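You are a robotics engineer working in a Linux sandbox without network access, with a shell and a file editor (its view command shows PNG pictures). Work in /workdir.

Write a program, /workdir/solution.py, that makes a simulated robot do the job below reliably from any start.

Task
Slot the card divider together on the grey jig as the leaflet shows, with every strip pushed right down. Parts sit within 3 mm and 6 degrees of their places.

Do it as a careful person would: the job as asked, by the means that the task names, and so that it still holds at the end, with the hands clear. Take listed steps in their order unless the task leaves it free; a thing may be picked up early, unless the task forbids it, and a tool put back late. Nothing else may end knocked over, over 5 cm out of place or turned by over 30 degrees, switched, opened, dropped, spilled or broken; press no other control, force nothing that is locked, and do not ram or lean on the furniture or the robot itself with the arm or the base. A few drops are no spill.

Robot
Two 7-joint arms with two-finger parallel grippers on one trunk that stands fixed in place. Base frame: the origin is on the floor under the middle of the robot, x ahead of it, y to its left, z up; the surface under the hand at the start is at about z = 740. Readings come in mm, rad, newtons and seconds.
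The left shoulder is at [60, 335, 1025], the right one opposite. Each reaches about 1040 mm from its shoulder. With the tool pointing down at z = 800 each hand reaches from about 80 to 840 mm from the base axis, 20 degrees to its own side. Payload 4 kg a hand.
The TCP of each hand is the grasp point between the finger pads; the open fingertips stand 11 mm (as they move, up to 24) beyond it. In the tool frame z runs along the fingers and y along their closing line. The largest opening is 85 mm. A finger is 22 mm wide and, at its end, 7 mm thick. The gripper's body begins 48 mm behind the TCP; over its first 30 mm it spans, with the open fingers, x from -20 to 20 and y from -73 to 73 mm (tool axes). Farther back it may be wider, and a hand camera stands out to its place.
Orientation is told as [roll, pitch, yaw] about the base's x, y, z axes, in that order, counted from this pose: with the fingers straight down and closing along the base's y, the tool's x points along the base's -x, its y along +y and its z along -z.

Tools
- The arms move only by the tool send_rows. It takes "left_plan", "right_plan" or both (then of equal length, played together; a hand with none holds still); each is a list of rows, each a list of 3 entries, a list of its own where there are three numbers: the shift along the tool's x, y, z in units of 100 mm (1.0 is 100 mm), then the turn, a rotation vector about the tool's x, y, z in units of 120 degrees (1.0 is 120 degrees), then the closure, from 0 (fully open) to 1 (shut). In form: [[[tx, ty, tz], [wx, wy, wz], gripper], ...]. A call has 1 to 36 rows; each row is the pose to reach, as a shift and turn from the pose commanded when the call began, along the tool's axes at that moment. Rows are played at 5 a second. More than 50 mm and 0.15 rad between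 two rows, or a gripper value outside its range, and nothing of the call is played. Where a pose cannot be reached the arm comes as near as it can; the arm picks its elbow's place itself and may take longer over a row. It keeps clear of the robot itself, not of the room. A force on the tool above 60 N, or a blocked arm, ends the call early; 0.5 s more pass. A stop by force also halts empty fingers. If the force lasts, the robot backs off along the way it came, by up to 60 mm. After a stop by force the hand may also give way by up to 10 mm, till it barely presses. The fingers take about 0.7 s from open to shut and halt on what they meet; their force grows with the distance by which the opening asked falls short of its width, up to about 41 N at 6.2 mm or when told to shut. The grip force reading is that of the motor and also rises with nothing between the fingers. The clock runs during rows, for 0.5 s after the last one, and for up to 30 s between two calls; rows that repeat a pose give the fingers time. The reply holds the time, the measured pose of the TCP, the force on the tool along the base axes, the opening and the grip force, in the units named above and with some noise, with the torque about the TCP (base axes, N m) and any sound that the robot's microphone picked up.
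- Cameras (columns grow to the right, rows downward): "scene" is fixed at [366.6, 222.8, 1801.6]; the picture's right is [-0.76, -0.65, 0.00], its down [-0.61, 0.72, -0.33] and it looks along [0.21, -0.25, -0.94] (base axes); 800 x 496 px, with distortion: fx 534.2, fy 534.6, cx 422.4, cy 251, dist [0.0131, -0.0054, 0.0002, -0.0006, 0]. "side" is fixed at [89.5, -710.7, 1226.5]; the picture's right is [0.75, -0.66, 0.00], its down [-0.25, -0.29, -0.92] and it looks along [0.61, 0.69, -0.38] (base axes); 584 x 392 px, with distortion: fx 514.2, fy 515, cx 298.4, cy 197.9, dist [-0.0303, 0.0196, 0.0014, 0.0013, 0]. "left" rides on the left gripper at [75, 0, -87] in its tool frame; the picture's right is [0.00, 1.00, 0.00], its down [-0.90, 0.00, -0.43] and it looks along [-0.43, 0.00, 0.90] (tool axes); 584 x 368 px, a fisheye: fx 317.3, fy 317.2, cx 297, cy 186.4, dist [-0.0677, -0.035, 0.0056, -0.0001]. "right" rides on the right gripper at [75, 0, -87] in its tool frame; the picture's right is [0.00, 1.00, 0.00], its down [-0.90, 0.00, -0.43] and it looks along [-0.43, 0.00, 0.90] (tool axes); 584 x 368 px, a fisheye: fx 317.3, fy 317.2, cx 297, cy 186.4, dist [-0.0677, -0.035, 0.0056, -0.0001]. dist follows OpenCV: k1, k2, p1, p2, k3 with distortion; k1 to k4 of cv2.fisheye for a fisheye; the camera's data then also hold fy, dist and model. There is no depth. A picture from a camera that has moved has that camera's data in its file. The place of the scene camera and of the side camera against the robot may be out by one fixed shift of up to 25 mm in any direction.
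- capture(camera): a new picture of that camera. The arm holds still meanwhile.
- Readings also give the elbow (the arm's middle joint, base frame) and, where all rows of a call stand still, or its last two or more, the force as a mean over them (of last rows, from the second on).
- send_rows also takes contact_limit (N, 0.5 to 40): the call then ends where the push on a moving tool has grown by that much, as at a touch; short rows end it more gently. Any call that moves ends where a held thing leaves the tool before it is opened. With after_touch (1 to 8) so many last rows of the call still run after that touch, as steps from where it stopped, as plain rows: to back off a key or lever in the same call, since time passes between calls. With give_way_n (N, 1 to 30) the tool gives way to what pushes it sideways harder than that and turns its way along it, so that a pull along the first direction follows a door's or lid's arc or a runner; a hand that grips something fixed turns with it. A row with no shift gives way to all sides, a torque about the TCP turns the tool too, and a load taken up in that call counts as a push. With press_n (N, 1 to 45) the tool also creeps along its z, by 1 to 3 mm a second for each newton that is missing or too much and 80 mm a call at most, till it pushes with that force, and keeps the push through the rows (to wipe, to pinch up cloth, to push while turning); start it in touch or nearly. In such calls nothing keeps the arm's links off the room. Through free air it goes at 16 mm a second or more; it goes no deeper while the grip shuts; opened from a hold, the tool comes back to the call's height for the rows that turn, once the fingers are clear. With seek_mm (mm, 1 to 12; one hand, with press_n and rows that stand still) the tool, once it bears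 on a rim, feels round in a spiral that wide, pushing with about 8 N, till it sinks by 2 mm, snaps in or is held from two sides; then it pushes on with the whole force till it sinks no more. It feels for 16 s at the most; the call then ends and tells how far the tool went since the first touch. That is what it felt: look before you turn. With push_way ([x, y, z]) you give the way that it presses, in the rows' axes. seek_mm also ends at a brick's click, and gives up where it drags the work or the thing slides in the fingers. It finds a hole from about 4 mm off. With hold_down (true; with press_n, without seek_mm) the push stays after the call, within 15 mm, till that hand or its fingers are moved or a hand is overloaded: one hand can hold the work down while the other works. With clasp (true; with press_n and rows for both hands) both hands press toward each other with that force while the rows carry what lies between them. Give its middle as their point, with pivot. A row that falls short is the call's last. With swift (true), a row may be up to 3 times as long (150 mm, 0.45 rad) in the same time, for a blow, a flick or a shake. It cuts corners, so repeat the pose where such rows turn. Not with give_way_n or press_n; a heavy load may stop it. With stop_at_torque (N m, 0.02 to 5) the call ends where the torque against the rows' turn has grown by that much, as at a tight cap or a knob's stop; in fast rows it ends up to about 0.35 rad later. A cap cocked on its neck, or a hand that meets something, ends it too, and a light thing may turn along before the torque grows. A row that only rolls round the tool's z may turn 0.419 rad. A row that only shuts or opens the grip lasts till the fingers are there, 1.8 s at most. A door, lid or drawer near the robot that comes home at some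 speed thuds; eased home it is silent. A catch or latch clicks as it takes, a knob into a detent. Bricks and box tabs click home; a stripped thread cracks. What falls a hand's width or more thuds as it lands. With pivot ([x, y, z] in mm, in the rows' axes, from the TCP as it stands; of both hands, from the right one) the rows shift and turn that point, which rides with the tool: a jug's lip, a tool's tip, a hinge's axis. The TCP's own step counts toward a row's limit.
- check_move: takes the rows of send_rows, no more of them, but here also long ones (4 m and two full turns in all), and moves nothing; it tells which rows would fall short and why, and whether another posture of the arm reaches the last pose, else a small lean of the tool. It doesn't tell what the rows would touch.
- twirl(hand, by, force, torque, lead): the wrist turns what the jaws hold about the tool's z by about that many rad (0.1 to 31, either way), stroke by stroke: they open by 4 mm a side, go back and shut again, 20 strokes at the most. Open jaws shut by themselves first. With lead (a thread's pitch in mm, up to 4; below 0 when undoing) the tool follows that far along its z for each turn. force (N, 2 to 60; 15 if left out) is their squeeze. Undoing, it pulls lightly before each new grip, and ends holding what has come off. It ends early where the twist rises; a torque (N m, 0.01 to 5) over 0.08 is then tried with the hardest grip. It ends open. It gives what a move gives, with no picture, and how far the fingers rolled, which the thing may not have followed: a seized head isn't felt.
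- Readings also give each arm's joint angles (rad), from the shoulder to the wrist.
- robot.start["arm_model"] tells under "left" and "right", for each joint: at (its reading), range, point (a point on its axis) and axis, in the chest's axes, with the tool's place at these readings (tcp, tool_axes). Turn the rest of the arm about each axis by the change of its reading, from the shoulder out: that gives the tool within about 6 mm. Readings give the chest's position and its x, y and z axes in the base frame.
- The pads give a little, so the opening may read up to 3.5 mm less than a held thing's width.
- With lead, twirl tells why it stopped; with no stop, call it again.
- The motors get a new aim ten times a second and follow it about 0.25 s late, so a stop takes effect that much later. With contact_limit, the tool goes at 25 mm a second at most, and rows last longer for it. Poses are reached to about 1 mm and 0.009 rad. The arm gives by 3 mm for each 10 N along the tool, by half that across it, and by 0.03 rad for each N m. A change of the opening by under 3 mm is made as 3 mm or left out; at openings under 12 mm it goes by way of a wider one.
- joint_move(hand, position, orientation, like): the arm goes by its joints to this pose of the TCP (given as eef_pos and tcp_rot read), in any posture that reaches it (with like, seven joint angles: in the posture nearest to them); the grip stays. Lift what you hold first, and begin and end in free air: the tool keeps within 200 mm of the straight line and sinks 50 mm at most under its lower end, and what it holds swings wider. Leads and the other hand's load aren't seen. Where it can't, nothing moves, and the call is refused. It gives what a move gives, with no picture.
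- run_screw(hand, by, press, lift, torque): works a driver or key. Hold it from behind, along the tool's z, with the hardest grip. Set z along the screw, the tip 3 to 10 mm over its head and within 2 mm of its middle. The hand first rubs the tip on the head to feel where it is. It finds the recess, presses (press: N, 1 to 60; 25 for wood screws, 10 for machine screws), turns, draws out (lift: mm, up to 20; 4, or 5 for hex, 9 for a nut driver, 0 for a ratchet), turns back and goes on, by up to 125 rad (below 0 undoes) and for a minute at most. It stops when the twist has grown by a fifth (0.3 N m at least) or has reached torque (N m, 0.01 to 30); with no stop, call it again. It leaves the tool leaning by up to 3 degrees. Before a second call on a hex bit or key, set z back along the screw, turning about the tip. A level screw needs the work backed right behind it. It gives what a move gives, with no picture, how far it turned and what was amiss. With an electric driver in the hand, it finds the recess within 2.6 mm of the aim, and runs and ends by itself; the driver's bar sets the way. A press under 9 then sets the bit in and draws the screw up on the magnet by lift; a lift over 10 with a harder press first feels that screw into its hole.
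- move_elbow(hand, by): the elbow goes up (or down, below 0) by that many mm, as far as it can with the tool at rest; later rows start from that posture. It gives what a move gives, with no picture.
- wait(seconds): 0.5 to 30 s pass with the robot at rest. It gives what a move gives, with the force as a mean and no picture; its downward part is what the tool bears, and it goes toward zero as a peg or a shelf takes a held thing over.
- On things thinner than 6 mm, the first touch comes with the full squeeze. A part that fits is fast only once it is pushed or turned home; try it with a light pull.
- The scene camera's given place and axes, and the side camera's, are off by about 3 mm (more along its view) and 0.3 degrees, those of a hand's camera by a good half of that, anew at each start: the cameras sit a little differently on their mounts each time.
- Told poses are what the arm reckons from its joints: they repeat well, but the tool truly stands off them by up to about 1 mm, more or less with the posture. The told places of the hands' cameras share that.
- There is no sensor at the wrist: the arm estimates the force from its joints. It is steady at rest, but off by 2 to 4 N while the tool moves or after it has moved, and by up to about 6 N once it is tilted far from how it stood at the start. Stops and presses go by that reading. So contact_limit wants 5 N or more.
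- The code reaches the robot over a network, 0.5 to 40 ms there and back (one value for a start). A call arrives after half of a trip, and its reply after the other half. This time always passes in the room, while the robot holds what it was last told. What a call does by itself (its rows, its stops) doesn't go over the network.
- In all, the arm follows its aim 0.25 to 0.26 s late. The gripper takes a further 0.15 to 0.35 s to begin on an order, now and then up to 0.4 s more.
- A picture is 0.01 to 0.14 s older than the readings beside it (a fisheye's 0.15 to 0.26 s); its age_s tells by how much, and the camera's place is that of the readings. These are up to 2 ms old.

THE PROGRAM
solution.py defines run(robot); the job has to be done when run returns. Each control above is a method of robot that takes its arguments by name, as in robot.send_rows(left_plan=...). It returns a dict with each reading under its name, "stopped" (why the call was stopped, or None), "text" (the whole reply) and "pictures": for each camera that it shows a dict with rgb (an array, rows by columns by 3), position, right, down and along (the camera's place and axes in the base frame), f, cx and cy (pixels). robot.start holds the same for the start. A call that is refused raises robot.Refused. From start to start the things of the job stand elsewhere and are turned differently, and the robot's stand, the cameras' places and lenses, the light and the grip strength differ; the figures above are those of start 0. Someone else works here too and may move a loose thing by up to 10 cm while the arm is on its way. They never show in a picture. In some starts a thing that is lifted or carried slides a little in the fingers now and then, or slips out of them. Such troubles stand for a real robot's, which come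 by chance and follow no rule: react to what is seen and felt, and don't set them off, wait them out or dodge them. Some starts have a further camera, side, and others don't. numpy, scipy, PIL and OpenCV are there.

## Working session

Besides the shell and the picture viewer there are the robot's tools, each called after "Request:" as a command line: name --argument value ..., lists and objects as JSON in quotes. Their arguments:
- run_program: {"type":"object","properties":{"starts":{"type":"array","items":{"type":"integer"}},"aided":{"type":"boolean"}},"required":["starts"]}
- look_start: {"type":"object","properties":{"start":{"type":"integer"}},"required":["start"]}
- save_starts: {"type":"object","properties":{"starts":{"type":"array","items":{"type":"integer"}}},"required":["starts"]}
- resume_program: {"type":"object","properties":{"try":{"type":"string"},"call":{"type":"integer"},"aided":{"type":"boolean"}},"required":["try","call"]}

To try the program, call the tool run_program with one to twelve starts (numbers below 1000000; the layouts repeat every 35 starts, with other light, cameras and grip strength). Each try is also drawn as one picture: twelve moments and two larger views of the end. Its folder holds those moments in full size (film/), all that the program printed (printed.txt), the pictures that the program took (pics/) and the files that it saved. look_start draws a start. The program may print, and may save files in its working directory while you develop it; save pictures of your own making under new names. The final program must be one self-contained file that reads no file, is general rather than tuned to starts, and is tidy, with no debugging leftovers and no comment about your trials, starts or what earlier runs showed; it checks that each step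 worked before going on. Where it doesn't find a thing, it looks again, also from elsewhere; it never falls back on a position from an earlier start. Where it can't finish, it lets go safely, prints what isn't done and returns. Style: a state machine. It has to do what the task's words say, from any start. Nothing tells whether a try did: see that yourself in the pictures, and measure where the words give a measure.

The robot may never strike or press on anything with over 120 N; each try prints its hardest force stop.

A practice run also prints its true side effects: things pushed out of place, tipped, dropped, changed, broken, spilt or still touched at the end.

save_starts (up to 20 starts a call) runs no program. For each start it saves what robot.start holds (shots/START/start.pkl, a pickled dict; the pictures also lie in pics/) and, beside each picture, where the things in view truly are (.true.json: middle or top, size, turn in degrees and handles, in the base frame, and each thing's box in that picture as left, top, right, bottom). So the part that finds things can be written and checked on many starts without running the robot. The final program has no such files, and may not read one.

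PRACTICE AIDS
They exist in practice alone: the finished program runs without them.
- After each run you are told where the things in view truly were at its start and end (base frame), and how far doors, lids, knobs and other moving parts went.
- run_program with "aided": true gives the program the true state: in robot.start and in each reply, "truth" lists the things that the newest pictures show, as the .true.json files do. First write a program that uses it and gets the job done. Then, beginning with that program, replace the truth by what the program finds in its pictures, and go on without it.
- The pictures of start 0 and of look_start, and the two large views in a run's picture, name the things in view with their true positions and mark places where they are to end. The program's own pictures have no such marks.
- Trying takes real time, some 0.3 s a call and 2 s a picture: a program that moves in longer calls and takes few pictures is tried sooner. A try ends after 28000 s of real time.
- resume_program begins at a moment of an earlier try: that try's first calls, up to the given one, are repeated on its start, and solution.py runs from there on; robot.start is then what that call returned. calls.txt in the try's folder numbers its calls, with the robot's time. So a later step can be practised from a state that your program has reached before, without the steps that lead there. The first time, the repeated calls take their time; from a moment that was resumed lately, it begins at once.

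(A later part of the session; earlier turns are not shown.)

```bash
cd /workdir; ls; cat mk.sh; wc -l src/*
```

```text
bcmp.py
bench
bench.py
bench_base.pkl
bench_p1.pkl
cfg.py
collect.py
dev.py
dump.py
e.py
ed.py
ex1.py
ex2.py
ex3.py
ex4.py
ex5.py
ex6.py
hooks.py
lg.py
lg.sh
lib0.py
m1.py
m2.py
mk.sh
mkbench.py
mont.py
old
pics
runs
seg.sh
shots
solution.py
sq.py
src
start0
summ.py
t1.py
t10.py
t11.py
t12.py
t13.py
t14.py
t15.py
t16.py
t17.py
t18.py
t19.py
t2.py
t20.py
t21.py
t22.py
t23.py
t24.py
t25.py
t3.py
t4.py
t5.py
t6.py
t7.py
t8.py
t9.py
v
vis0.py
vl.sh
x1.py
x10.py
x11.py
x12.py
x2.py
x3.py
x4.py
x5.py
x6.py
x7.py
x8.py
x9.py
#!/bin/sh
# mk.sh            -> final program;  mk.sh hooks.py [more.py] -> practice program
cd /workdir; cat src/[a-y]*.py "$@" > solution.py; python -m pyflakes solution.py 2>/dev/null; python -c "import ast;ast.parse(open('solution.py').read())"; wc -l solution.py
  303 src/a_base.py
  252 src/b_sight.py
  132 src/c_motion.py
  124 src/d_stray.py
   99 src/d_take.py
  545 src/e_job.py
 1455 total
```

```bash
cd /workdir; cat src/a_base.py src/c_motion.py
```

```text
"""Slots the card divider together on its jig, in the order that the leaflet shows.

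Lengths are in mm and angles in rad. The jig and the stands have their own frames: y along the
long strips, x across them and away from the robot, z up from the table. A strip's frame lies
at its middle: x across its faces, y along it, z toward the edge that belongs on top.
"""
from collections import Counter
from contextlib import suppress
from dataclasses import dataclass
from enum import Enum, auto
from functools import partial
from itertools import product

import cv2
import numpy as np
from scipy import ndimage, optimize
from scipy.spatial.transform import Rotation

# ---------------------------------------------------------------- the parts

TABLE_Z, CORNER_CUT = 740.0, 155.0
PITCH = 38.0
HEIGHT, THICKNESS, SLOT_WIDTH, CHAMFER = 70.0, 3.0, 4.0, (4.0, 6.0)
FLUTE = 7.5
JIG_HALF, JIG_FLOOR = (107.5, 145.0), 20.0
FORK_END, FORK_MOUTH, FORK_WIDTH, FORK_TOP = 107.0, 6.0, 22.0, 43.0
WALL_IN, WALL_OUT, WALL_HALF, WALL_TOP = 128.5, 138.5, 91.0, 46.0
STAND_FLOOR, HOLDER_HALF, HOLDER_MOUTH, HOLDER_TOP = 6.0, (8.5, 11.0), 5.0, 30.0
GREEN, GREY, RED, WOOD, CARD = range(5)


@dataclass(frozen=True)
class Kind:
    """A kind of strip, with its stand and the way in which it is handled.

    places: its offsets on the jig, in the leaflet's order.
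    side, pick_yaw: the hand that takes it, and that hand's yaw against the strip.
    grip_offset: how far from its middle it is held, toward the hand's camera.
    """
    name: str
    length: float
    slots: tuple
    slots_up: bool
    places: tuple
    stand_half: tuple
    holder_y: float
    side: str
    pick_yaw: float
    grip_offset: float

    @property
    def rows(self):
        return PITCH * (np.arange(len(self.places)) - (len(self.places) - 1) / 2)


LONG = Kind("long", 254.0, (-95, -57, -19, 19, 57, 95), True, (76, 38, 0, -38, -76),
            (100.0, 135.0), 75.0, "left", np.pi / 2, 0.0)
SHORT = Kind("short", 208.0, (-76, -38, 0, 38, 76), False, (95, -95, 57, 19, -19, -57),
             (117.5, 112.5), 57.0, "right", -np.pi / 2, 19.0)
KINDS = (LONG, SHORT)

# ---------------------------------------------------------------- the robot

SHOULDER = {"left": np.array([60.0, 335.0, 1025.0]), "right": np.array([60.0, -335.0, 1025.0])}
OUTWARD = {"left": 1, "right": -1}
UPPER_ARM, FOREARM, WRIST_BACK = 421.0, 314.0, 309.0
REACH, WRIST_BEND = (258.0, 720.0), 1.88
FULL_OPENING, FINGER_HALF = 85.0, 11.0
CAMERA_IN_TOOL = np.array([75.0, 0.0, -87.0])
CAMERA_LEAN = 0.445
DOWNWARD = np.diag([-1.0, 1.0, -1.0])
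X, Y, Z = np.eye(3)


class Trouble(Exception):
    """A step cannot be completed."""


# ---------------------------------------------------------------- geometry

def turn(axis, angle):
    return Rotation.from_rotvec(np.multiply.outer(angle, axis)).as_matrix()


def unit(vector):
    return vector / np.linalg.norm(vector, axis=-1, keepdims=True)


def wrap(angle, period=2 * np.pi):
    return (angle + period / 2) % period - period / 2


def lattice(*ranges):
    """All combinations of the given values, one to a row."""
    return np.stack(np.meshgrid(*ranges, indexing="ij"), -1).reshape(-1, len(ranges)).astype(float)


def tool_axes(yaw, lean=0.0):
    """Fingers down and turned by yaw, then leaning toward the camera's side by lean."""
    return turn(Z, yaw) @ DOWNWARD @ turn(Y, lean)


@dataclass
class Frame:
    """Where a thing is and how it is turned."""
    origin: np.ndarray
    axes: np.ndarray

    @staticmethod
    def level(x, y, z, yaw):
        return Frame(np.array([x, y, z], float), turn(Z, yaw))

    @property
    def yaw(self):
        return np.arctan2(-self.axes[0, 1], self.axes[1, 1])

    def to_base(self, points):
        return np.asarray(points, float) @ self.axes.T + self.origin

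    def to_local(self, points):
        return (np.asarray(points, float) - self.origin) @ self.axes

    def child(self, origin, axes=np.eye(3)):
        return Frame(self.to_base(origin), self.axes @ axes)

    def shifted(self, shift):
        return Frame(self.origin + shift, self.axes)

    def at_height(self, z):
        return Frame(np.array([*self.origin[:2], z]), self.axes)

    def inverse(self):
        return Frame(-self.origin @ self.axes, self.axes.T)

    def __matmul__(self, inner):
        return self.child(inner.origin, inner.axes)

    def near(self, other, distance, angle=np.inf):
        return (np.linalg.norm(self.origin - other.origin) < distance
                and Rotation.from_matrix(self.axes.T @ other.axes).magnitude() < angle)


ORIGIN = Frame(np.zeros(3), np.eye(3))


def tilt_and_heading(axes):
    """A tool's lean from straight down, as a rotation vector, and its yaw from 0 to 2 pi."""
    tilt = unit(np.cross(-Z, axes[:, 2]) + 1e-12) * np.arccos(np.clip(-axes[2, 2], -1, 1))
    level = turn(tilt, -1.0) @ axes @ DOWNWARD
    return tilt, np.arctan2(level[1, 0], level[0, 0]) % (2 * np.pi)


def way(start, goal, step=45.0, count=1):
    """Tool poses from the start to the goal; the wrist never turns through yaw 0, where its range ends."""
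    (tilt, heading), (goal_tilt, goal_heading) = tilt_and_heading(start.axes), tilt_and_heading(goal.axes)
    angle = np.linalg.norm(goal_tilt - tilt) + abs(goal_heading - heading)
    count = int(np.ceil(max(np.linalg.norm(goal.origin - start.origin) / step, angle / 0.14, count)))
    return [Frame(start.origin + share * (goal.origin - start.origin),
                  turn(tilt + share * (goal_tilt - tilt), 1.0) @ tool_axes(heading + share * (goal_heading - heading)))
            for share in np.arange(1, count + 1) / count]


def wrist_offset(side, tool):
    return tool.to_base(-WRIST_BACK * Z) - SHOULDER[side]


def wrist_bend(side, tool):
    """The angle between the forearm and the tool, with the elbow at its highest."""
    offset = wrist_offset(side, tool)
    span, along = np.linalg.norm(offset), unit(offset)
    angle = np.arccos(np.clip((span ** 2 + FOREARM ** 2 - UPPER_ARM ** 2) / (2 * span * FOREARM), -1, 1))
    return np.arccos((np.cos(angle) * along + np.sin(angle) * unit(along[2] * along - Z)) @ tool.axes[:, 2])


def reachable(side, tool):
    return REACH[0] <= np.linalg.norm(wrist_offset(side, tool)) <= REACH[1] and wrist_bend(side, tool) < WRIST_BEND


def overreach(side, tool):
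    """How far a pose has to come toward the robot, along x, to be within reach."""
    ahead, aside, above = wrist_offset(side, tool)
    return ahead - np.sqrt(max(REACH[1] ** 2 - aside ** 2 - above ** 2, 0))


# ---------------------------------------------------------------- shapes

def block(frame, xs, ys, zs, material):
    """A box between the given bounds of a frame: its own frame, half sizes and material."""
    bounds = np.array([xs, ys, zs], float)
    return frame.child(bounds.mean(1)), np.ptp(bounds, axis=1) / 2, material


def jig_blocks(jig):
    blocks = [block(jig, (-JIG_HALF[0], JIG_HALF[0]), (-JIG_HALF[1], JIG_HALF[1]), (0, JIG_FLOOR), GREY)]
    for end in (-1, 1):
        blocks.append(block(jig, (-WALL_HALF, WALL_HALF), (end * WALL_IN, end * WALL_OUT), (JIG_FLOOR, WALL_TOP), RED))
        blocks += [block(jig, (row + side * FORK_MOUTH / 2, row + side * FORK_WIDTH / 2),
                         (end * FORK_END, end * WALL_IN), (JIG_FLOOR, FORK_TOP), RED)
                   for row, side in product(LONG.rows, (-1, 1))]
    return blocks


def stand_blocks(kind, stand):
    half_x, half_y = kind.stand_half
    return [block(stand, (-half_x, half_x), (-half_y, half_y), (0, STAND_FLOOR), WOOD)] + [
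        block(stand, (row + side * HOLDER_MOUTH / 2, row + side * HOLDER_HALF[0]),
              (y - HOLDER_HALF[1], y + HOLDER_HALF[1]), (STAND_FLOOR, HOLDER_TOP), WOOD)
        for row, side, y in product(kind.rows, (-1, 1), (-kind.holder_y, kind.holder_y))]


def teeth(kind):
    """The stretches between the slots, along the strip."""
    cuts = [slot + side * SLOT_WIDTH / 2 for slot in kind.slots for side in (-1, 1)]
    return np.reshape([-kind.length / 2, *cuts, kind.length / 2], (-1, 2))


def strip_outline(kind):
    """Points along both long edges of a strip, in its own frame."""
    return lattice([0], np.linspace(-0.5, 0.5, 21) * kind.length, (-HEIGHT / 2, HEIGHT / 2))


def strip_blocks(kind, strip):
    faces, slotted = (-THICKNESS / 2, THICKNESS / 2), 1 if kind.slots_up else -1
    edge, shoulder = slotted * HEIGHT / 2, slotted * (HEIGHT / 2 - CHAMFER[1] / 2)
    blocks = [block(strip, faces, (-kind.length / 2, kind.length / 2), (0, -edge), CARD)]
    for start, end in teeth(kind):
        blocks += [block(strip, faces, (start, end), (0, shoulder), CARD),
                   block(strip, faces, (start + CHAMFER[0], end - CHAMFER[0]), (shoulder, edge), CARD)]
    return blocks


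def place_in_stand(row):
    return Frame.level(row, 0, STAND_FLOOR + HEIGHT / 2, 0)


def place_on_jig(kind, offset):
    if kind is LONG:
        return Frame.level(offset, 0, JIG_FLOOR + HEIGHT / 2, 0)
    return Frame.level(0, offset, JIG_FLOOR + HEIGHT / 2, -np.pi / 2)


def grip_on(kind, strip):
    """The tool's pose for holding an upright strip by its top edge."""
    return strip.child((HEIGHT / 2 - 1) * Z, tool_axes(kind.pick_yaw)).child(kind.grip_offset * X)


def same_place(strip, place, slack):
    """Whether a strip stands upright in a place, either way round, and within the slack along it."""
    across, along, up = np.abs(place.to_local(strip.origin))
    axes = place.axes.T @ strip.axes
    return across < 4 and along < slack and up < 5 and abs(axes[1, 1]) > np.cos(0.04) and axes[2, 2] > np.cos(0.2)


def laid_flat(strip):
    """The nearest pose in which a strip lies flat on the table."""
    normal, along = np.sign(strip.axes[2, 0]) * Z, unit(strip.axes[:, 1] * [1, 1, 0])
    return Frame(strip.origin, np.c_[normal, along, np.cross(normal, along)]).at_height(TABLE_Z + THICKNESS / 2)


def clearance(points, blocks, corner=None):
    """The distance from each point to the nearest block, or to the table as far as its corner; below 0 inside."""
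    distance = points[..., 2] - TABLE_Z
    if corner:
        distance = np.maximum(distance, corner.to_local(points)[..., 0])
    for frame, half, _ in blocks:
        excess = np.abs(frame.to_local(points)) - half
        distance = np.minimum(distance, np.linalg.norm(np.maximum(excess, 0), axis=-1) + np.minimum(excess.max(-1), 0))
    return distance


def heights_under(points, blocks, margin):
    """For each point, the top of the highest upright block that lies under it or within the margin of it."""
    heights = np.full(points.shape[:-1], TABLE_Z)
    for frame, half, _ in blocks:
        under = (np.abs(frame.to_local(points)[..., :2]) < half[:2] + margin).all(-1)
        heights = np.where(under, np.maximum(heights, frame.origin[2] + half[2]), heights)
    return heights


def lies_flat(kind, strip, blocks):
    """Whether a strip lies on the bare table with all of its face."""
    outline = strip.to_base(strip_outline(kind))
    return outline[:, 2].max() < TABLE_Z + 10 and heights_under(outline, blocks, -1.0).max() == TABLE_Z


def tip_depth(opening):
    """How far the fingertips stand beyond the TCP; they swing forward as they shut."""
    return np.sqrt(57.5 ** 2 - (opening / 2 - 5.5) ** 2) - 33.0


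def gripper_balls(opening):
    """The fingers and their links as balls in the tool frame: rows of x, y, z and radius."""
    pad, tip = opening / 2, tip_depth(opening)
    elbow, knuckle = (pad + 25.7, tip - 51), (55.5 + opening / 13, -64 - opening / 4)
    links = [((pad + 3.7, tip - 3.7), (pad + 3.7, tip - 34), 7.3, 3.7), ((pad + 7, tip - 20), elbow, 7.0, 6.0),
             (elbow, knuckle, 7.0, 7.0), ((pad + 7.7, tip - 44.5), (13.2, -77.5), 13.0, 6.5)]
    return np.array([(x, side * y, z, radius) for start, end, half, radius in links
                     for y, z in np.linspace(start, end, 7) for x in (-half, 0, half) for side in (-1, 1)])


def hand_balls(opening):
    """Like gripper_balls, with the body and the camera behind the fingers."""
    return np.r_[gripper_balls(opening), [(0, 0, -100, 33), (0, 0, -135, 45), (0, 0, -190, 50), (*CAMERA_IN_TOOL, 30)]]


# ---------------------------------------------------------------- moving

FREE_HEIGHT = TABLE_Z + 175.0
TOUCH = 8.0
MAX_ROWS = 36


class Hand:
    """One arm. `aim` is the pose that was last commanded and `tool` the one that was last measured."""

    def __init__(self, robot, side):
        self.robot, self.side = robot, side
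        self.opening, self.camera_shift, self.gains = FULL_OPENING, np.zeros(3), None
        self.read(robot.start)
        self.aim = self.tool

    def read(self, reply):
        axes = Rotation.from_euler("xyz", reply[self.side + "_tcp_rot"]).as_matrix() @ DOWNWARD
        self.tool = Frame(np.array(reply[self.side + "_eef_pos"], float), axes)
        self.width = reply[self.side + "_grip_width"]
        elbow = np.array(reply[self.side + "_elbow"]) - SHOULDER[self.side]
        swing = elbow @ unit(np.cross(Z, wrist_offset(self.side, self.tool)))
        self.awkward = abs(swing) > 170 or reply[self.side + "_joint angles"][5] < 0

    @property
    def holding(self):
        return self.opening == 0 and 1.5 < self.width < 5.0

    def plan(self, poses):
        steps = [self.aim.inverse() @ pose for pose in poses]
        return {self.side + "_plan": [[(step.origin / 100).tolist(),
                                       (Rotation.from_matrix(step.axes).as_rotvec() / np.radians(120)).tolist(),
                                       1 - self.opening / FULL_OPENING] for step in steps]}

    def arrive(self, reply, goal):
        """Books the end of a call; tells whether it ran to its last row."""
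        self.read(reply)
        whole = not reply["stopped"] and f"{self.side} hand out of reach" not in reply["text"]
        self.aim = goal if whole else self.tool
        return whole

    def move(self, *goals, step=45.0, rest=0, **options):
        """Goes straight from goal to goal; tells whether it got to the last one."""
        poses = [pose for start, goal in zip((self.aim, *goals), goals) for pose in way(start, goal, step)]
        poses += poses[-1:] * rest
        return all(self.arrive(self.robot.send_rows(**self.plan(part), **options), part[-1])
                   for part in (poses[first:first + MAX_ROWS] for first in range(0, len(poses), MAX_ROWS)))

    def feel(self, goal, force=TOUCH):
        """Goes slowly toward the goal and stops at a touch; tells whether the way was free."""
        return self.move(goal, step=5.0, contact_limit=force)

    def grip(self, opening):
        self.opening = opening
        self.move(self.aim, rest=4)

    def travel(self, goal, opening=None):
        """Goes to the goal over the top of everything on the table."""
        raised = [pose.at_height(max(pose.origin[2], FREE_HEIGHT)) for pose in (self.aim, goal)]
        if self.aim.origin[2] < FREE_HEIGHT - 1:
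            self.move(self.within_reach(raised[0]))
        if self.awkward:
            neutral = Frame(np.array([520.0, 330.0 * OUTWARD[self.side], 1040.0]), tool_axes(np.pi))
            self.move(self.within_reach(self.aim.at_height(neutral.origin[2])), neutral)
            self.unwind(neutral)
        self.opening = self.opening if opening is None else opening
        return self.move(self.within_reach(raised[1]), goal, rest=1)

    def within_reach(self, pose):
        """The pose, set more upright and shifted level toward the shoulder or away from it, as far as need be."""
        tilt = tilt_and_heading(pose.axes)[0]
        for share in np.linspace(0, 1, 11):
            eased = Frame(pose.origin, turn(tilt, -share) @ pose.axes)
            offset = wrist_offset(self.side, eased)
            radius = np.linalg.norm(offset[:2])
            limits = np.sqrt(np.maximum(np.square(REACH) - offset[2] ** 2, 0))
            eased = eased.shifted((np.clip(radius, *limits) - radius) * unit(offset * [1, 1, 0]))
            if wrist_bend(self.side, eased) < WRIST_BEND:
                break
        return eased

    def settle(self, goal):
        """Steps on till the measured pose is the wanted one."""
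        for _ in range(3):
            if not self.tool.near(goal, 0.4, 0.004):
                self.move(goal @ self.tool.inverse() @ self.aim, step=10.0, rest=1)

    def unwind(self, goal):
        """Goes to the goal by the joints, into the posture in which the arm works best."""
        orientation = Rotation.from_matrix(goal.axes @ DOWNWARD).as_euler("xyz").tolist()
        posture = [0.1, 0.5, -0.4, 1.4, 0.2, 1.3, -0.5 * OUTWARD[self.side]]
        with suppress(self.robot.Refused):
            self.arrive(self.robot.joint_move(hand=self.side, position=goal.origin.tolist(), orientation=orientation, like=posture), goal)
        self.move(goal, rest=1)

    def park(self):
        goal = Frame(np.array([420.0, 470.0 * OUTWARD[self.side], 1000.0]), tool_axes(np.pi))
        if not self.aim.near(goal, 5.0):
            self.travel(goal)

    def look(self):
        picture = self.robot.capture(camera=self.side)["pictures"][self.side]
        if self.gains is None:
            self.gains = white_balance(picture["rgb"])
        return View(picture, self)

    def look_around(self, point):
        """Views of a point from above and from four sides; for those the tool stays nearly upright."""
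        offsets = [(-110, -100), (110, -100), (110, 100), (-110, 100)]
        yaws = [np.pi + np.clip(np.arctan2(aside, ahead), -1.8, 1.8) for ahead, aside in offsets]
        slanted = [self.look_down(point, yaw, 330.0, offset) for yaw, offset in zip(yaws, offsets)]
        return [self.look_down(point, 1.5 * np.pi if point[0] < 500 else np.pi, 330.0), *slanted]

    def look_down(self, point, yaw, height=305.0, offset=(0, 0)):
        """A view down from this height above the table, as near as the arm gets; with an offset, a slanted one."""
        offset = np.array([*offset, 0.0])
        slant = turn(np.cross(Z, offset), 1 / height)
        camera = Frame(np.array([*point[:2], TABLE_Z + height]) + offset, slant @ tool_axes(yaw, CAMERA_LEAN))
        self.travel(self.within_reach(camera.child(-CAMERA_IN_TOOL)), None if self.holding else FULL_OPENING)
        return self.look()


def move_together(hands, goals, step=45.0, **options):
    """Moves both hands in step, each straight to its goal."""
    count = min(max(len(way(hand.aim, goal, step)) for hand, goal in zip(hands, goals)), MAX_ROWS)
    plans = {}
    for hand, goal in zip(hands, goals):
        plans.update(hand.plan(way(hand.aim, goal, np.inf, count)))
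    reply = hands[0].robot.send_rows(**plans, **options)
    return all([hand.arrive(reply, goal) for hand, goal in zip(hands, goals)])
```

```bash
cd /workdir; cat src/b_sight.py
```

```text
# ---------------------------------------------------------------- seeing

TINTS = np.array([0.0, 0.4, 1.6, 0.85, 0.9])
TABLE_COLOUR = np.array([-0.16, 0.0, -0.14])


def white_balance(rgb):
    """The gains that give the green table, which has to fill a good part of the picture, its usual colour."""
    colours = np.log(cv2.GaussianBlur(rgb.astype(np.float32), (0, 0), 2)[20:300, 100:-100] + 6).reshape(-1, 3)
    colours = colours[colours[:, 1] > np.log(40)]
    greenness = colours @ [-0.5, 1, -0.5]
    table = np.median(colours[greenness > np.percentile(greenness, 85)], axis=0)
    return np.exp(TABLE_COLOUR - table + table[1]).astype(np.float32)


class View:
    """A picture of a hand's camera, with the camera's place."""

    def __init__(self, picture, hand):
        self.position = np.array(picture["position"], float) + hand.tool.axes @ hand.camera_shift
        self.axes = Rotation.from_matrix(np.array([picture[k] for k in ("right", "down", "along")]).T).as_matrix()
        self.focal = np.array([picture["f"], picture["fy"]])
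        self.centre = np.array([picture["cx"], picture["cy"]])
        self.lens = np.r_[np.array(picture["dist"])[::-1], 1.0]
        self.rgb = cv2.GaussianBlur(picture["rgb"].astype(np.float32), (0, 0), 0.6) * hand.gains + 6
        self.shape = self.rgb.shape[:2]
        red, green, blue = np.moveaxis(self.rgb, -1, 0)
        self.grey = self.rgb.mean(-1)
        self.light = np.log(self.grey)
        self.red = np.clip((np.log(red / green) - 0.3) / 0.25, 0, 1)
        self.tan = np.clip((np.log(red / blue) - 0.08) / 0.32, 0, 1) * (1 - self.red)
        self.tint = np.interp(np.log(red / green), (-0.2, 0.0, 0.25, 0.65), (-0.2, 0.4, 1.0, 1.6))
        self.lit_red = np.maximum(red - 1.25 * green, 0)
        self.lit_red /= np.percentile(self.lit_red[self.red > 0.9], 80) if (self.red > 0.9).any() else 255
        self.rays = self.pixel_rays()
        self.free = self.free_of_gripper(hand.tool, hand.width)

    def project(self, points):
        seen = (points - self.position) @ self.axes
        radius = np.hypot(seen[..., 0], seen[..., 1]) + 1e-9
        angle = np.minimum(np.arctan2(radius, seen[..., 2]), 1.3)
        return seen[..., :2] * (angle * np.polyval(self.lens, angle ** 2) / radius)[..., None] * self.focal + self.centre

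    def pixel_offsets(self):
        return (np.moveaxis(np.indices(self.shape)[::-1], 0, -1) - self.centre) / self.focal + 1e-9

    def pixel_rays(self):
        offsets, angles = self.pixel_offsets(), np.linspace(0, 1.3, 200)
        angle = np.interp(np.linalg.norm(offsets, axis=-1), angles * np.polyval(self.lens, angles ** 2), angles)[..., None]
        return np.concatenate([unit(offsets) * np.sin(angle), np.cos(angle)], -1) @ self.axes.T

    def free_of_gripper(self, tool, opening):
        """1 where the picture shows the room, 0 on the gripper and beyond the lens's circle."""
        free = (np.linalg.norm(self.pixel_offsets(), axis=-1) < 0.9).astype(np.float32)
        free[-14:] = 0
        balls = gripper_balls(opening)
        centres = tool.to_base(balls[:, :3])
        sizes = self.focal[0] * (balls[:, 3] + 4.5) / np.linalg.norm(centres - self.position, axis=1)
        for pixel, size in zip(self.project(centres), sizes):
            cv2.circle(free, (int(pixel[0]), int(pixel[1])), int(size), 0, -1)
        return free

    def sample(self, image, points, outside=0.0):
        pixels = self.project(points)
        return ndimage.map_coordinates(image, [pixels[..., 1], pixels[..., 0]], order=1, cval=outside)

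    def render(self, blocks):
        """What the picture would show of the blocks and the table: distance, material and face of each pixel."""
        rays = self.rays
        distance = (TABLE_Z - self.position[2]) / np.minimum(rays[..., 2], -1e-3)
        material, face = np.full(self.shape, GREEN), np.zeros(self.shape, int)
        for frame, half, stuff in blocks:
            outline = self.project(frame.to_base(lattice(*[np.linspace(-h, h, 2 + int(h / 15)) for h in half])))
            low, high = np.maximum(outline.min(0) - 2, 0).astype(int), np.maximum(outline.max(0) + 3, 0).astype(int)
            window = np.s_[low[1]:high[1], low[0]:high[0]]
            local, start = rays[window] @ frame.axes + 1e-12, frame.to_local(self.position)
            entries, exits = ((side * np.sign(local) * half - start) / local for side in (-1, 1))
            entry = entries.max(-1)
            hit = (entry < exits.min(-1)) & (entry > 0) & (entry < distance[window])
            distance[window][hit], material[window][hit] = entry[hit], stuff
            face[window][hit] = entries.argmax(-1)[hit] + 1
        return distance, material, face

    def visible(self, points, distance, slack=3.0):
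        """Whether nothing of a rendering, nor the gripper, hides the points."""
        return ((self.sample(distance, points) + slack > np.linalg.norm(points - self.position, axis=-1))
                & (self.sample(self.free, points) > 0.99))


def relief(image, valid, blur):
    """How each valid pixel stands out from the valid ones around it."""
    around = cv2.GaussianBlur(image * valid, (0, 0), blur) / (cv2.GaussianBlur(valid, (0, 0), blur) + 1e-6)
    return (image - around) * valid


class Pattern:
    """What a view should show of a thing. `behind` holds each pixel's distance to the other things."""

    def __init__(self, view, blocks, behind, red_tops=False):
        distance, material, face = view.render(blocks)
        hidden = (behind < distance) | (red_tops & (material == CARD))
        self.view, self.image = view, view.lit_red if red_tops else view.tint
        self.valid = view.free * ~ndimage.binary_dilation(hidden, iterations=2)
        self.expected = ((material == RED) & (face == 3) if red_tops else TINTS[material]).astype(np.float32)
        self.distance, self.covered = distance, material != GREEN

    def pick(self, wanted, anchors, count):
        """Some of the wanted pixels, and their places at the distance of the nearest anchor pixel."""
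        chosen = np.random.default_rng(0).permutation(np.flatnonzero(wanted))[:count]
        nearest = ndimage.distance_transform_edt(~anchors, return_distances=False, return_indices=True)
        distance = self.distance[tuple(nearest)].reshape(-1, 1)[chosen]
        return chosen, self.view.position + self.view.rays.reshape(-1, 3)[chosen] * distance

    def areas(self):
        """Points on and around the thing, and a score for how well their tints match."""
        chosen, points = self.pick(ndimage.maximum_filter(self.covered, 51) * self.valid, self.covered, 800)
        expected = cv2.GaussianBlur(self.expected, (0, 0), 4).ravel()[chosen]
        image = np.where(self.view.free, cv2.GaussianBlur(self.image, (0, 0), 4), np.nan)
        return points, lambda moved: -np.nan_to_num(np.abs(self.view.sample(image, moved, np.nan) - expected), nan=0.3).sum(-1)

    def outlines(self, blur):
        """Points along the thing's outlines, and a score for how well their contrasts match."""
        weights = relief(self.expected, self.valid, blur)
        chosen, points = self.pick(np.abs(weights) > 0.03, weights > 0.03, int(400 + 3000 / blur))
        image = relief(self.image, self.view.free, blur)
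        return points, lambda moved: self.view.sample(image, moved) @ weights.ravel()[chosen]

    def vacant(self):
        """Whether bare table shows in the thing's place."""
        tint, valid = cv2.GaussianBlur(self.view.tint, (0, 0), 2), self.valid > 0
        inside, around = tint[valid & ndimage.binary_erosion(self.covered, iterations=3)], tint[valid & ~self.covered]
        return around.size > 0 and (inside < np.percentile(around, 20) + 0.17).sum() > 0.04 * inside.size + 300

    def agreement(self):
        """The correlation between the expected and the seen outlines."""
        if self.vacant():
            return 0.0
        expected, seen = (relief(image, self.valid, 3.0) for image in (self.expected, self.image))
        near = np.abs(expected) > 0.03
        return expected[near] @ seen[near] / (np.linalg.norm(expected[near]) * np.linalg.norm(seen[near]) + 1e-9)


def best_fit(frame, points, score, spans, steps):
    """Shifts the frame along its x, y and z and turns it to where its points score best."""
    points, heading = points - frame.origin, turn(Z, -frame.yaw)
    best, spans, steps = np.zeros(4), np.array(spans, float), np.array(steps, float)
    for _ in range(4):
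        tries = best + lattice(*[step * np.arange(-count, count + 1) for step, count in zip(steps, np.round(spans / steps))])
        scores = [score(points @ turn(Z, -part[:, 3]) + (frame.origin + part[:, :3] @ heading)[:, None])
                  for part in np.array_split(tries, 1 + len(tries) // 500)]
        best, steps = tries[np.concatenate(scores).argmax()], steps / 2
        spans = steps * (spans > 0)
    return Frame(frame.origin + best[:3] @ heading, turn(Z, best[3]) @ frame.axes)


def locate(view, shape, others, frame, search=0.0, red_tops=False):
    """Fits a thing that is about at the frame, or up to `search` away; returns its frame and its agreement."""
    behind = view.render(others)[0]
    for spans, steps in [((search, search, 0, 0.45), (16, 16, 1, 0.15)), ((48, 48, 0, 0.1), (8, 8, 1, 0.1))] if search else []:
        frame = best_fit(frame, *Pattern(view, shape(frame), behind).areas(), spans, steps)
    for blur, spans, steps in [(3.0, (9, 9, 0, 0.06), (3, 3, 1, 0.03)), (2.0, (3, 3, 4, 0.016), (1.5, 1.5, 4, 0.008))]:
        frame = best_fit(frame, *Pattern(view, shape(frame), behind).outlines(blur), spans, steps)
    frame = best_fit(frame, *Pattern(view, shape(frame), behind, red_tops).outlines(1.3), (1, 1, 2, 0.006), (0.5, 0.5, 2, 0.003))
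    return frame, Pattern(view, shape(frame), behind).agreement()


def slide_to_fit(view, kind, strip, others):
    """Fits an upright strip along its own length; returns its frame and its agreement."""
    behind = view.render(others)[0]
    for blur, span, step in [(3.0, 18, 2), (1.5, 2, 0.5)]:
        strip = best_fit(strip, *Pattern(view, strip_blocks(kind, strip), behind).outlines(blur), (0, span, 0, 0), (1, step, 1, 1))
    return strip, Pattern(view, strip_blocks(kind, strip), behind).agreement()


def find_corner(view, guess):
    """The frame of the table's cut corner, with x pointing off the table, or None."""
    red, green, blue = np.moveaxis(np.log(view.rgb), -1, 0)
    greenness = np.where(view.free, np.clip(green - (red + blue) / 2, -0.05, 0.2), np.nan)
    offsets = lattice((-32, -14, -6, -2, 2, 6, 14, 32), np.arange(-70, 71, 10), [0])
    edges = [ORIGIN] + [Frame.level(0, side * CORNER_CUT / 2, 0, side * np.pi / 4).child(side * 70 * Y) for side in (-1, 1)]
    inside = np.tile(offsets[:, 0] < 0, len(edges))

    def points(corner):
        return np.concatenate([(corner @ edge).to_base(offsets) for edge in edges])

    def contrast(moved):
        values = view.sample(greenness, moved, np.nan)
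        pairs = values[..., inside] - np.flip(values[..., ~inside].reshape(*values.shape[:-1], len(edges), 4, -1), -2).reshape(*values.shape[:-1], -1)
        return np.nan_to_num(pairs).mean(-1)

    corner = best_fit(guess, points(guess), contrast, (144, 144, 0, 0.1), (12, 12, 1, 0.1))
    return corner if contrast(points(corner)) > 0.04 else None


def flutes(view, points, across):
    """The corrugation of a cut edge, sampled each half mm: its wave, and how clearly it shows.

    The two halves of the edge turn light and dark in turn, half a period apart.
    """
    halves = np.stack([view.sample(view.grey, points + side * across) + 1 for side in (0.65, -0.65)])
    halves = halves / ndimage.uniform_filter1d(halves, int(2 * FLUTE), axis=-1) - 1
    turning = halves * np.exp(1j * np.pi * np.arange(halves.shape[-1]) / FLUTE)
    one, other = ndimage.uniform_filter1d(turning, int(4 * FLUTE), axis=-1)
    opposed = -(one * other.conj()).real
    return halves[0] - halves[1], np.sign(opposed) * np.sqrt(np.abs(opposed))


def peaks(values, width):
    """The flat indices of the values, with those first that are the highest within the width, from the highest down."""
    return np.argsort(-np.where(values == ndimage.maximum_filter(values, width), values, -np.inf).ravel())


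class Hold:
    """How a strip sits in the fingers, told from the corrugation that the hand's camera sees on its top edge."""

    ALONG = np.arange(-70, 90, 0.5)
    SHOWN = ((ALONG > -54) & (ALONG < -24)) | ((ALONG > 25) & (ALONG < 80))

    def __init__(self, view, tool, strip):
        self.first, self.strip, self.tilt = strip, strip, 0.0
        self.top = self.first.to_base([0, 0, HEIGHT / 2])[2]
        self.wave = unit(self.waves(view, tool)[0, self.SHOWN])

    def waves(self, view, tool):
        """The waves along the three lines that look most like the edge, the likeliest first."""
        offset, slope = np.meshgrid(np.arange(-3, 3.1, 0.1), np.arange(-0.012, 0.013, 0.002), indexing="ij")
        lines = np.stack(np.broadcast_arrays(self.ALONG, offset[..., None] + slope[..., None] * self.ALONG, self.top), -1)
        waves, strengths = flutes(view, tool.to_base(lines), tool.axes[:, 1])
        return waves.reshape(-1, len(self.ALONG))[peaks(strengths[..., self.SHOWN].sum(-1), 13)[:3]]

    def update(self, view, tool):
        """Finds out how the strip has slid, sunk and tilted; tells whether the view bears that out."""
        camera, along = tool.to_local(view.position), self.ALONG[self.SHOWN]

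        def match(wave, motions):
            slide, sink, tilt = motions.T[..., None]
            x, z = slide + along * np.cos(tilt / 100), self.top + sink - along * np.sin(tilt / 100)
            seen = camera[0] + (x - camera[0]) * (self.top - camera[2]) / (z - camera[2])
            return unit(np.interp(seen, self.ALONG, wave) + 1e-9) @ self.wave - 0.01 * np.abs(slide[:, 0])

        ranges = np.arange(-4.5, 4.6, 0.9), np.arange(-16, 23, 0.8), np.arange(-30, 31, 1.2)
        motions = lattice(*ranges)
        wave, matches = max(((wave, match(wave, motions)) for wave in self.waves(view, tool)), key=lambda pair: pair[1].max())
        fits = [optimize.minimize(lambda motion: -match(wave, motion[None])[0], start, method="Powell")
                for start in motions[peaks(matches.reshape([len(values) for values in ranges]), 3)[:12]]]
        best = min(fits, key=lambda fit: fit.fun)
        slide, sink, self.tilt = best.x / [1, 1, 100]
        pivot, tilted = self.top * Z, turn(Y, self.tilt)
        self.strip = Frame(pivot + [slide, 0, sink] + tilted @ (self.first.origin - pivot), tilted @ self.first.axes)
        return -best.fun > 0.8
```

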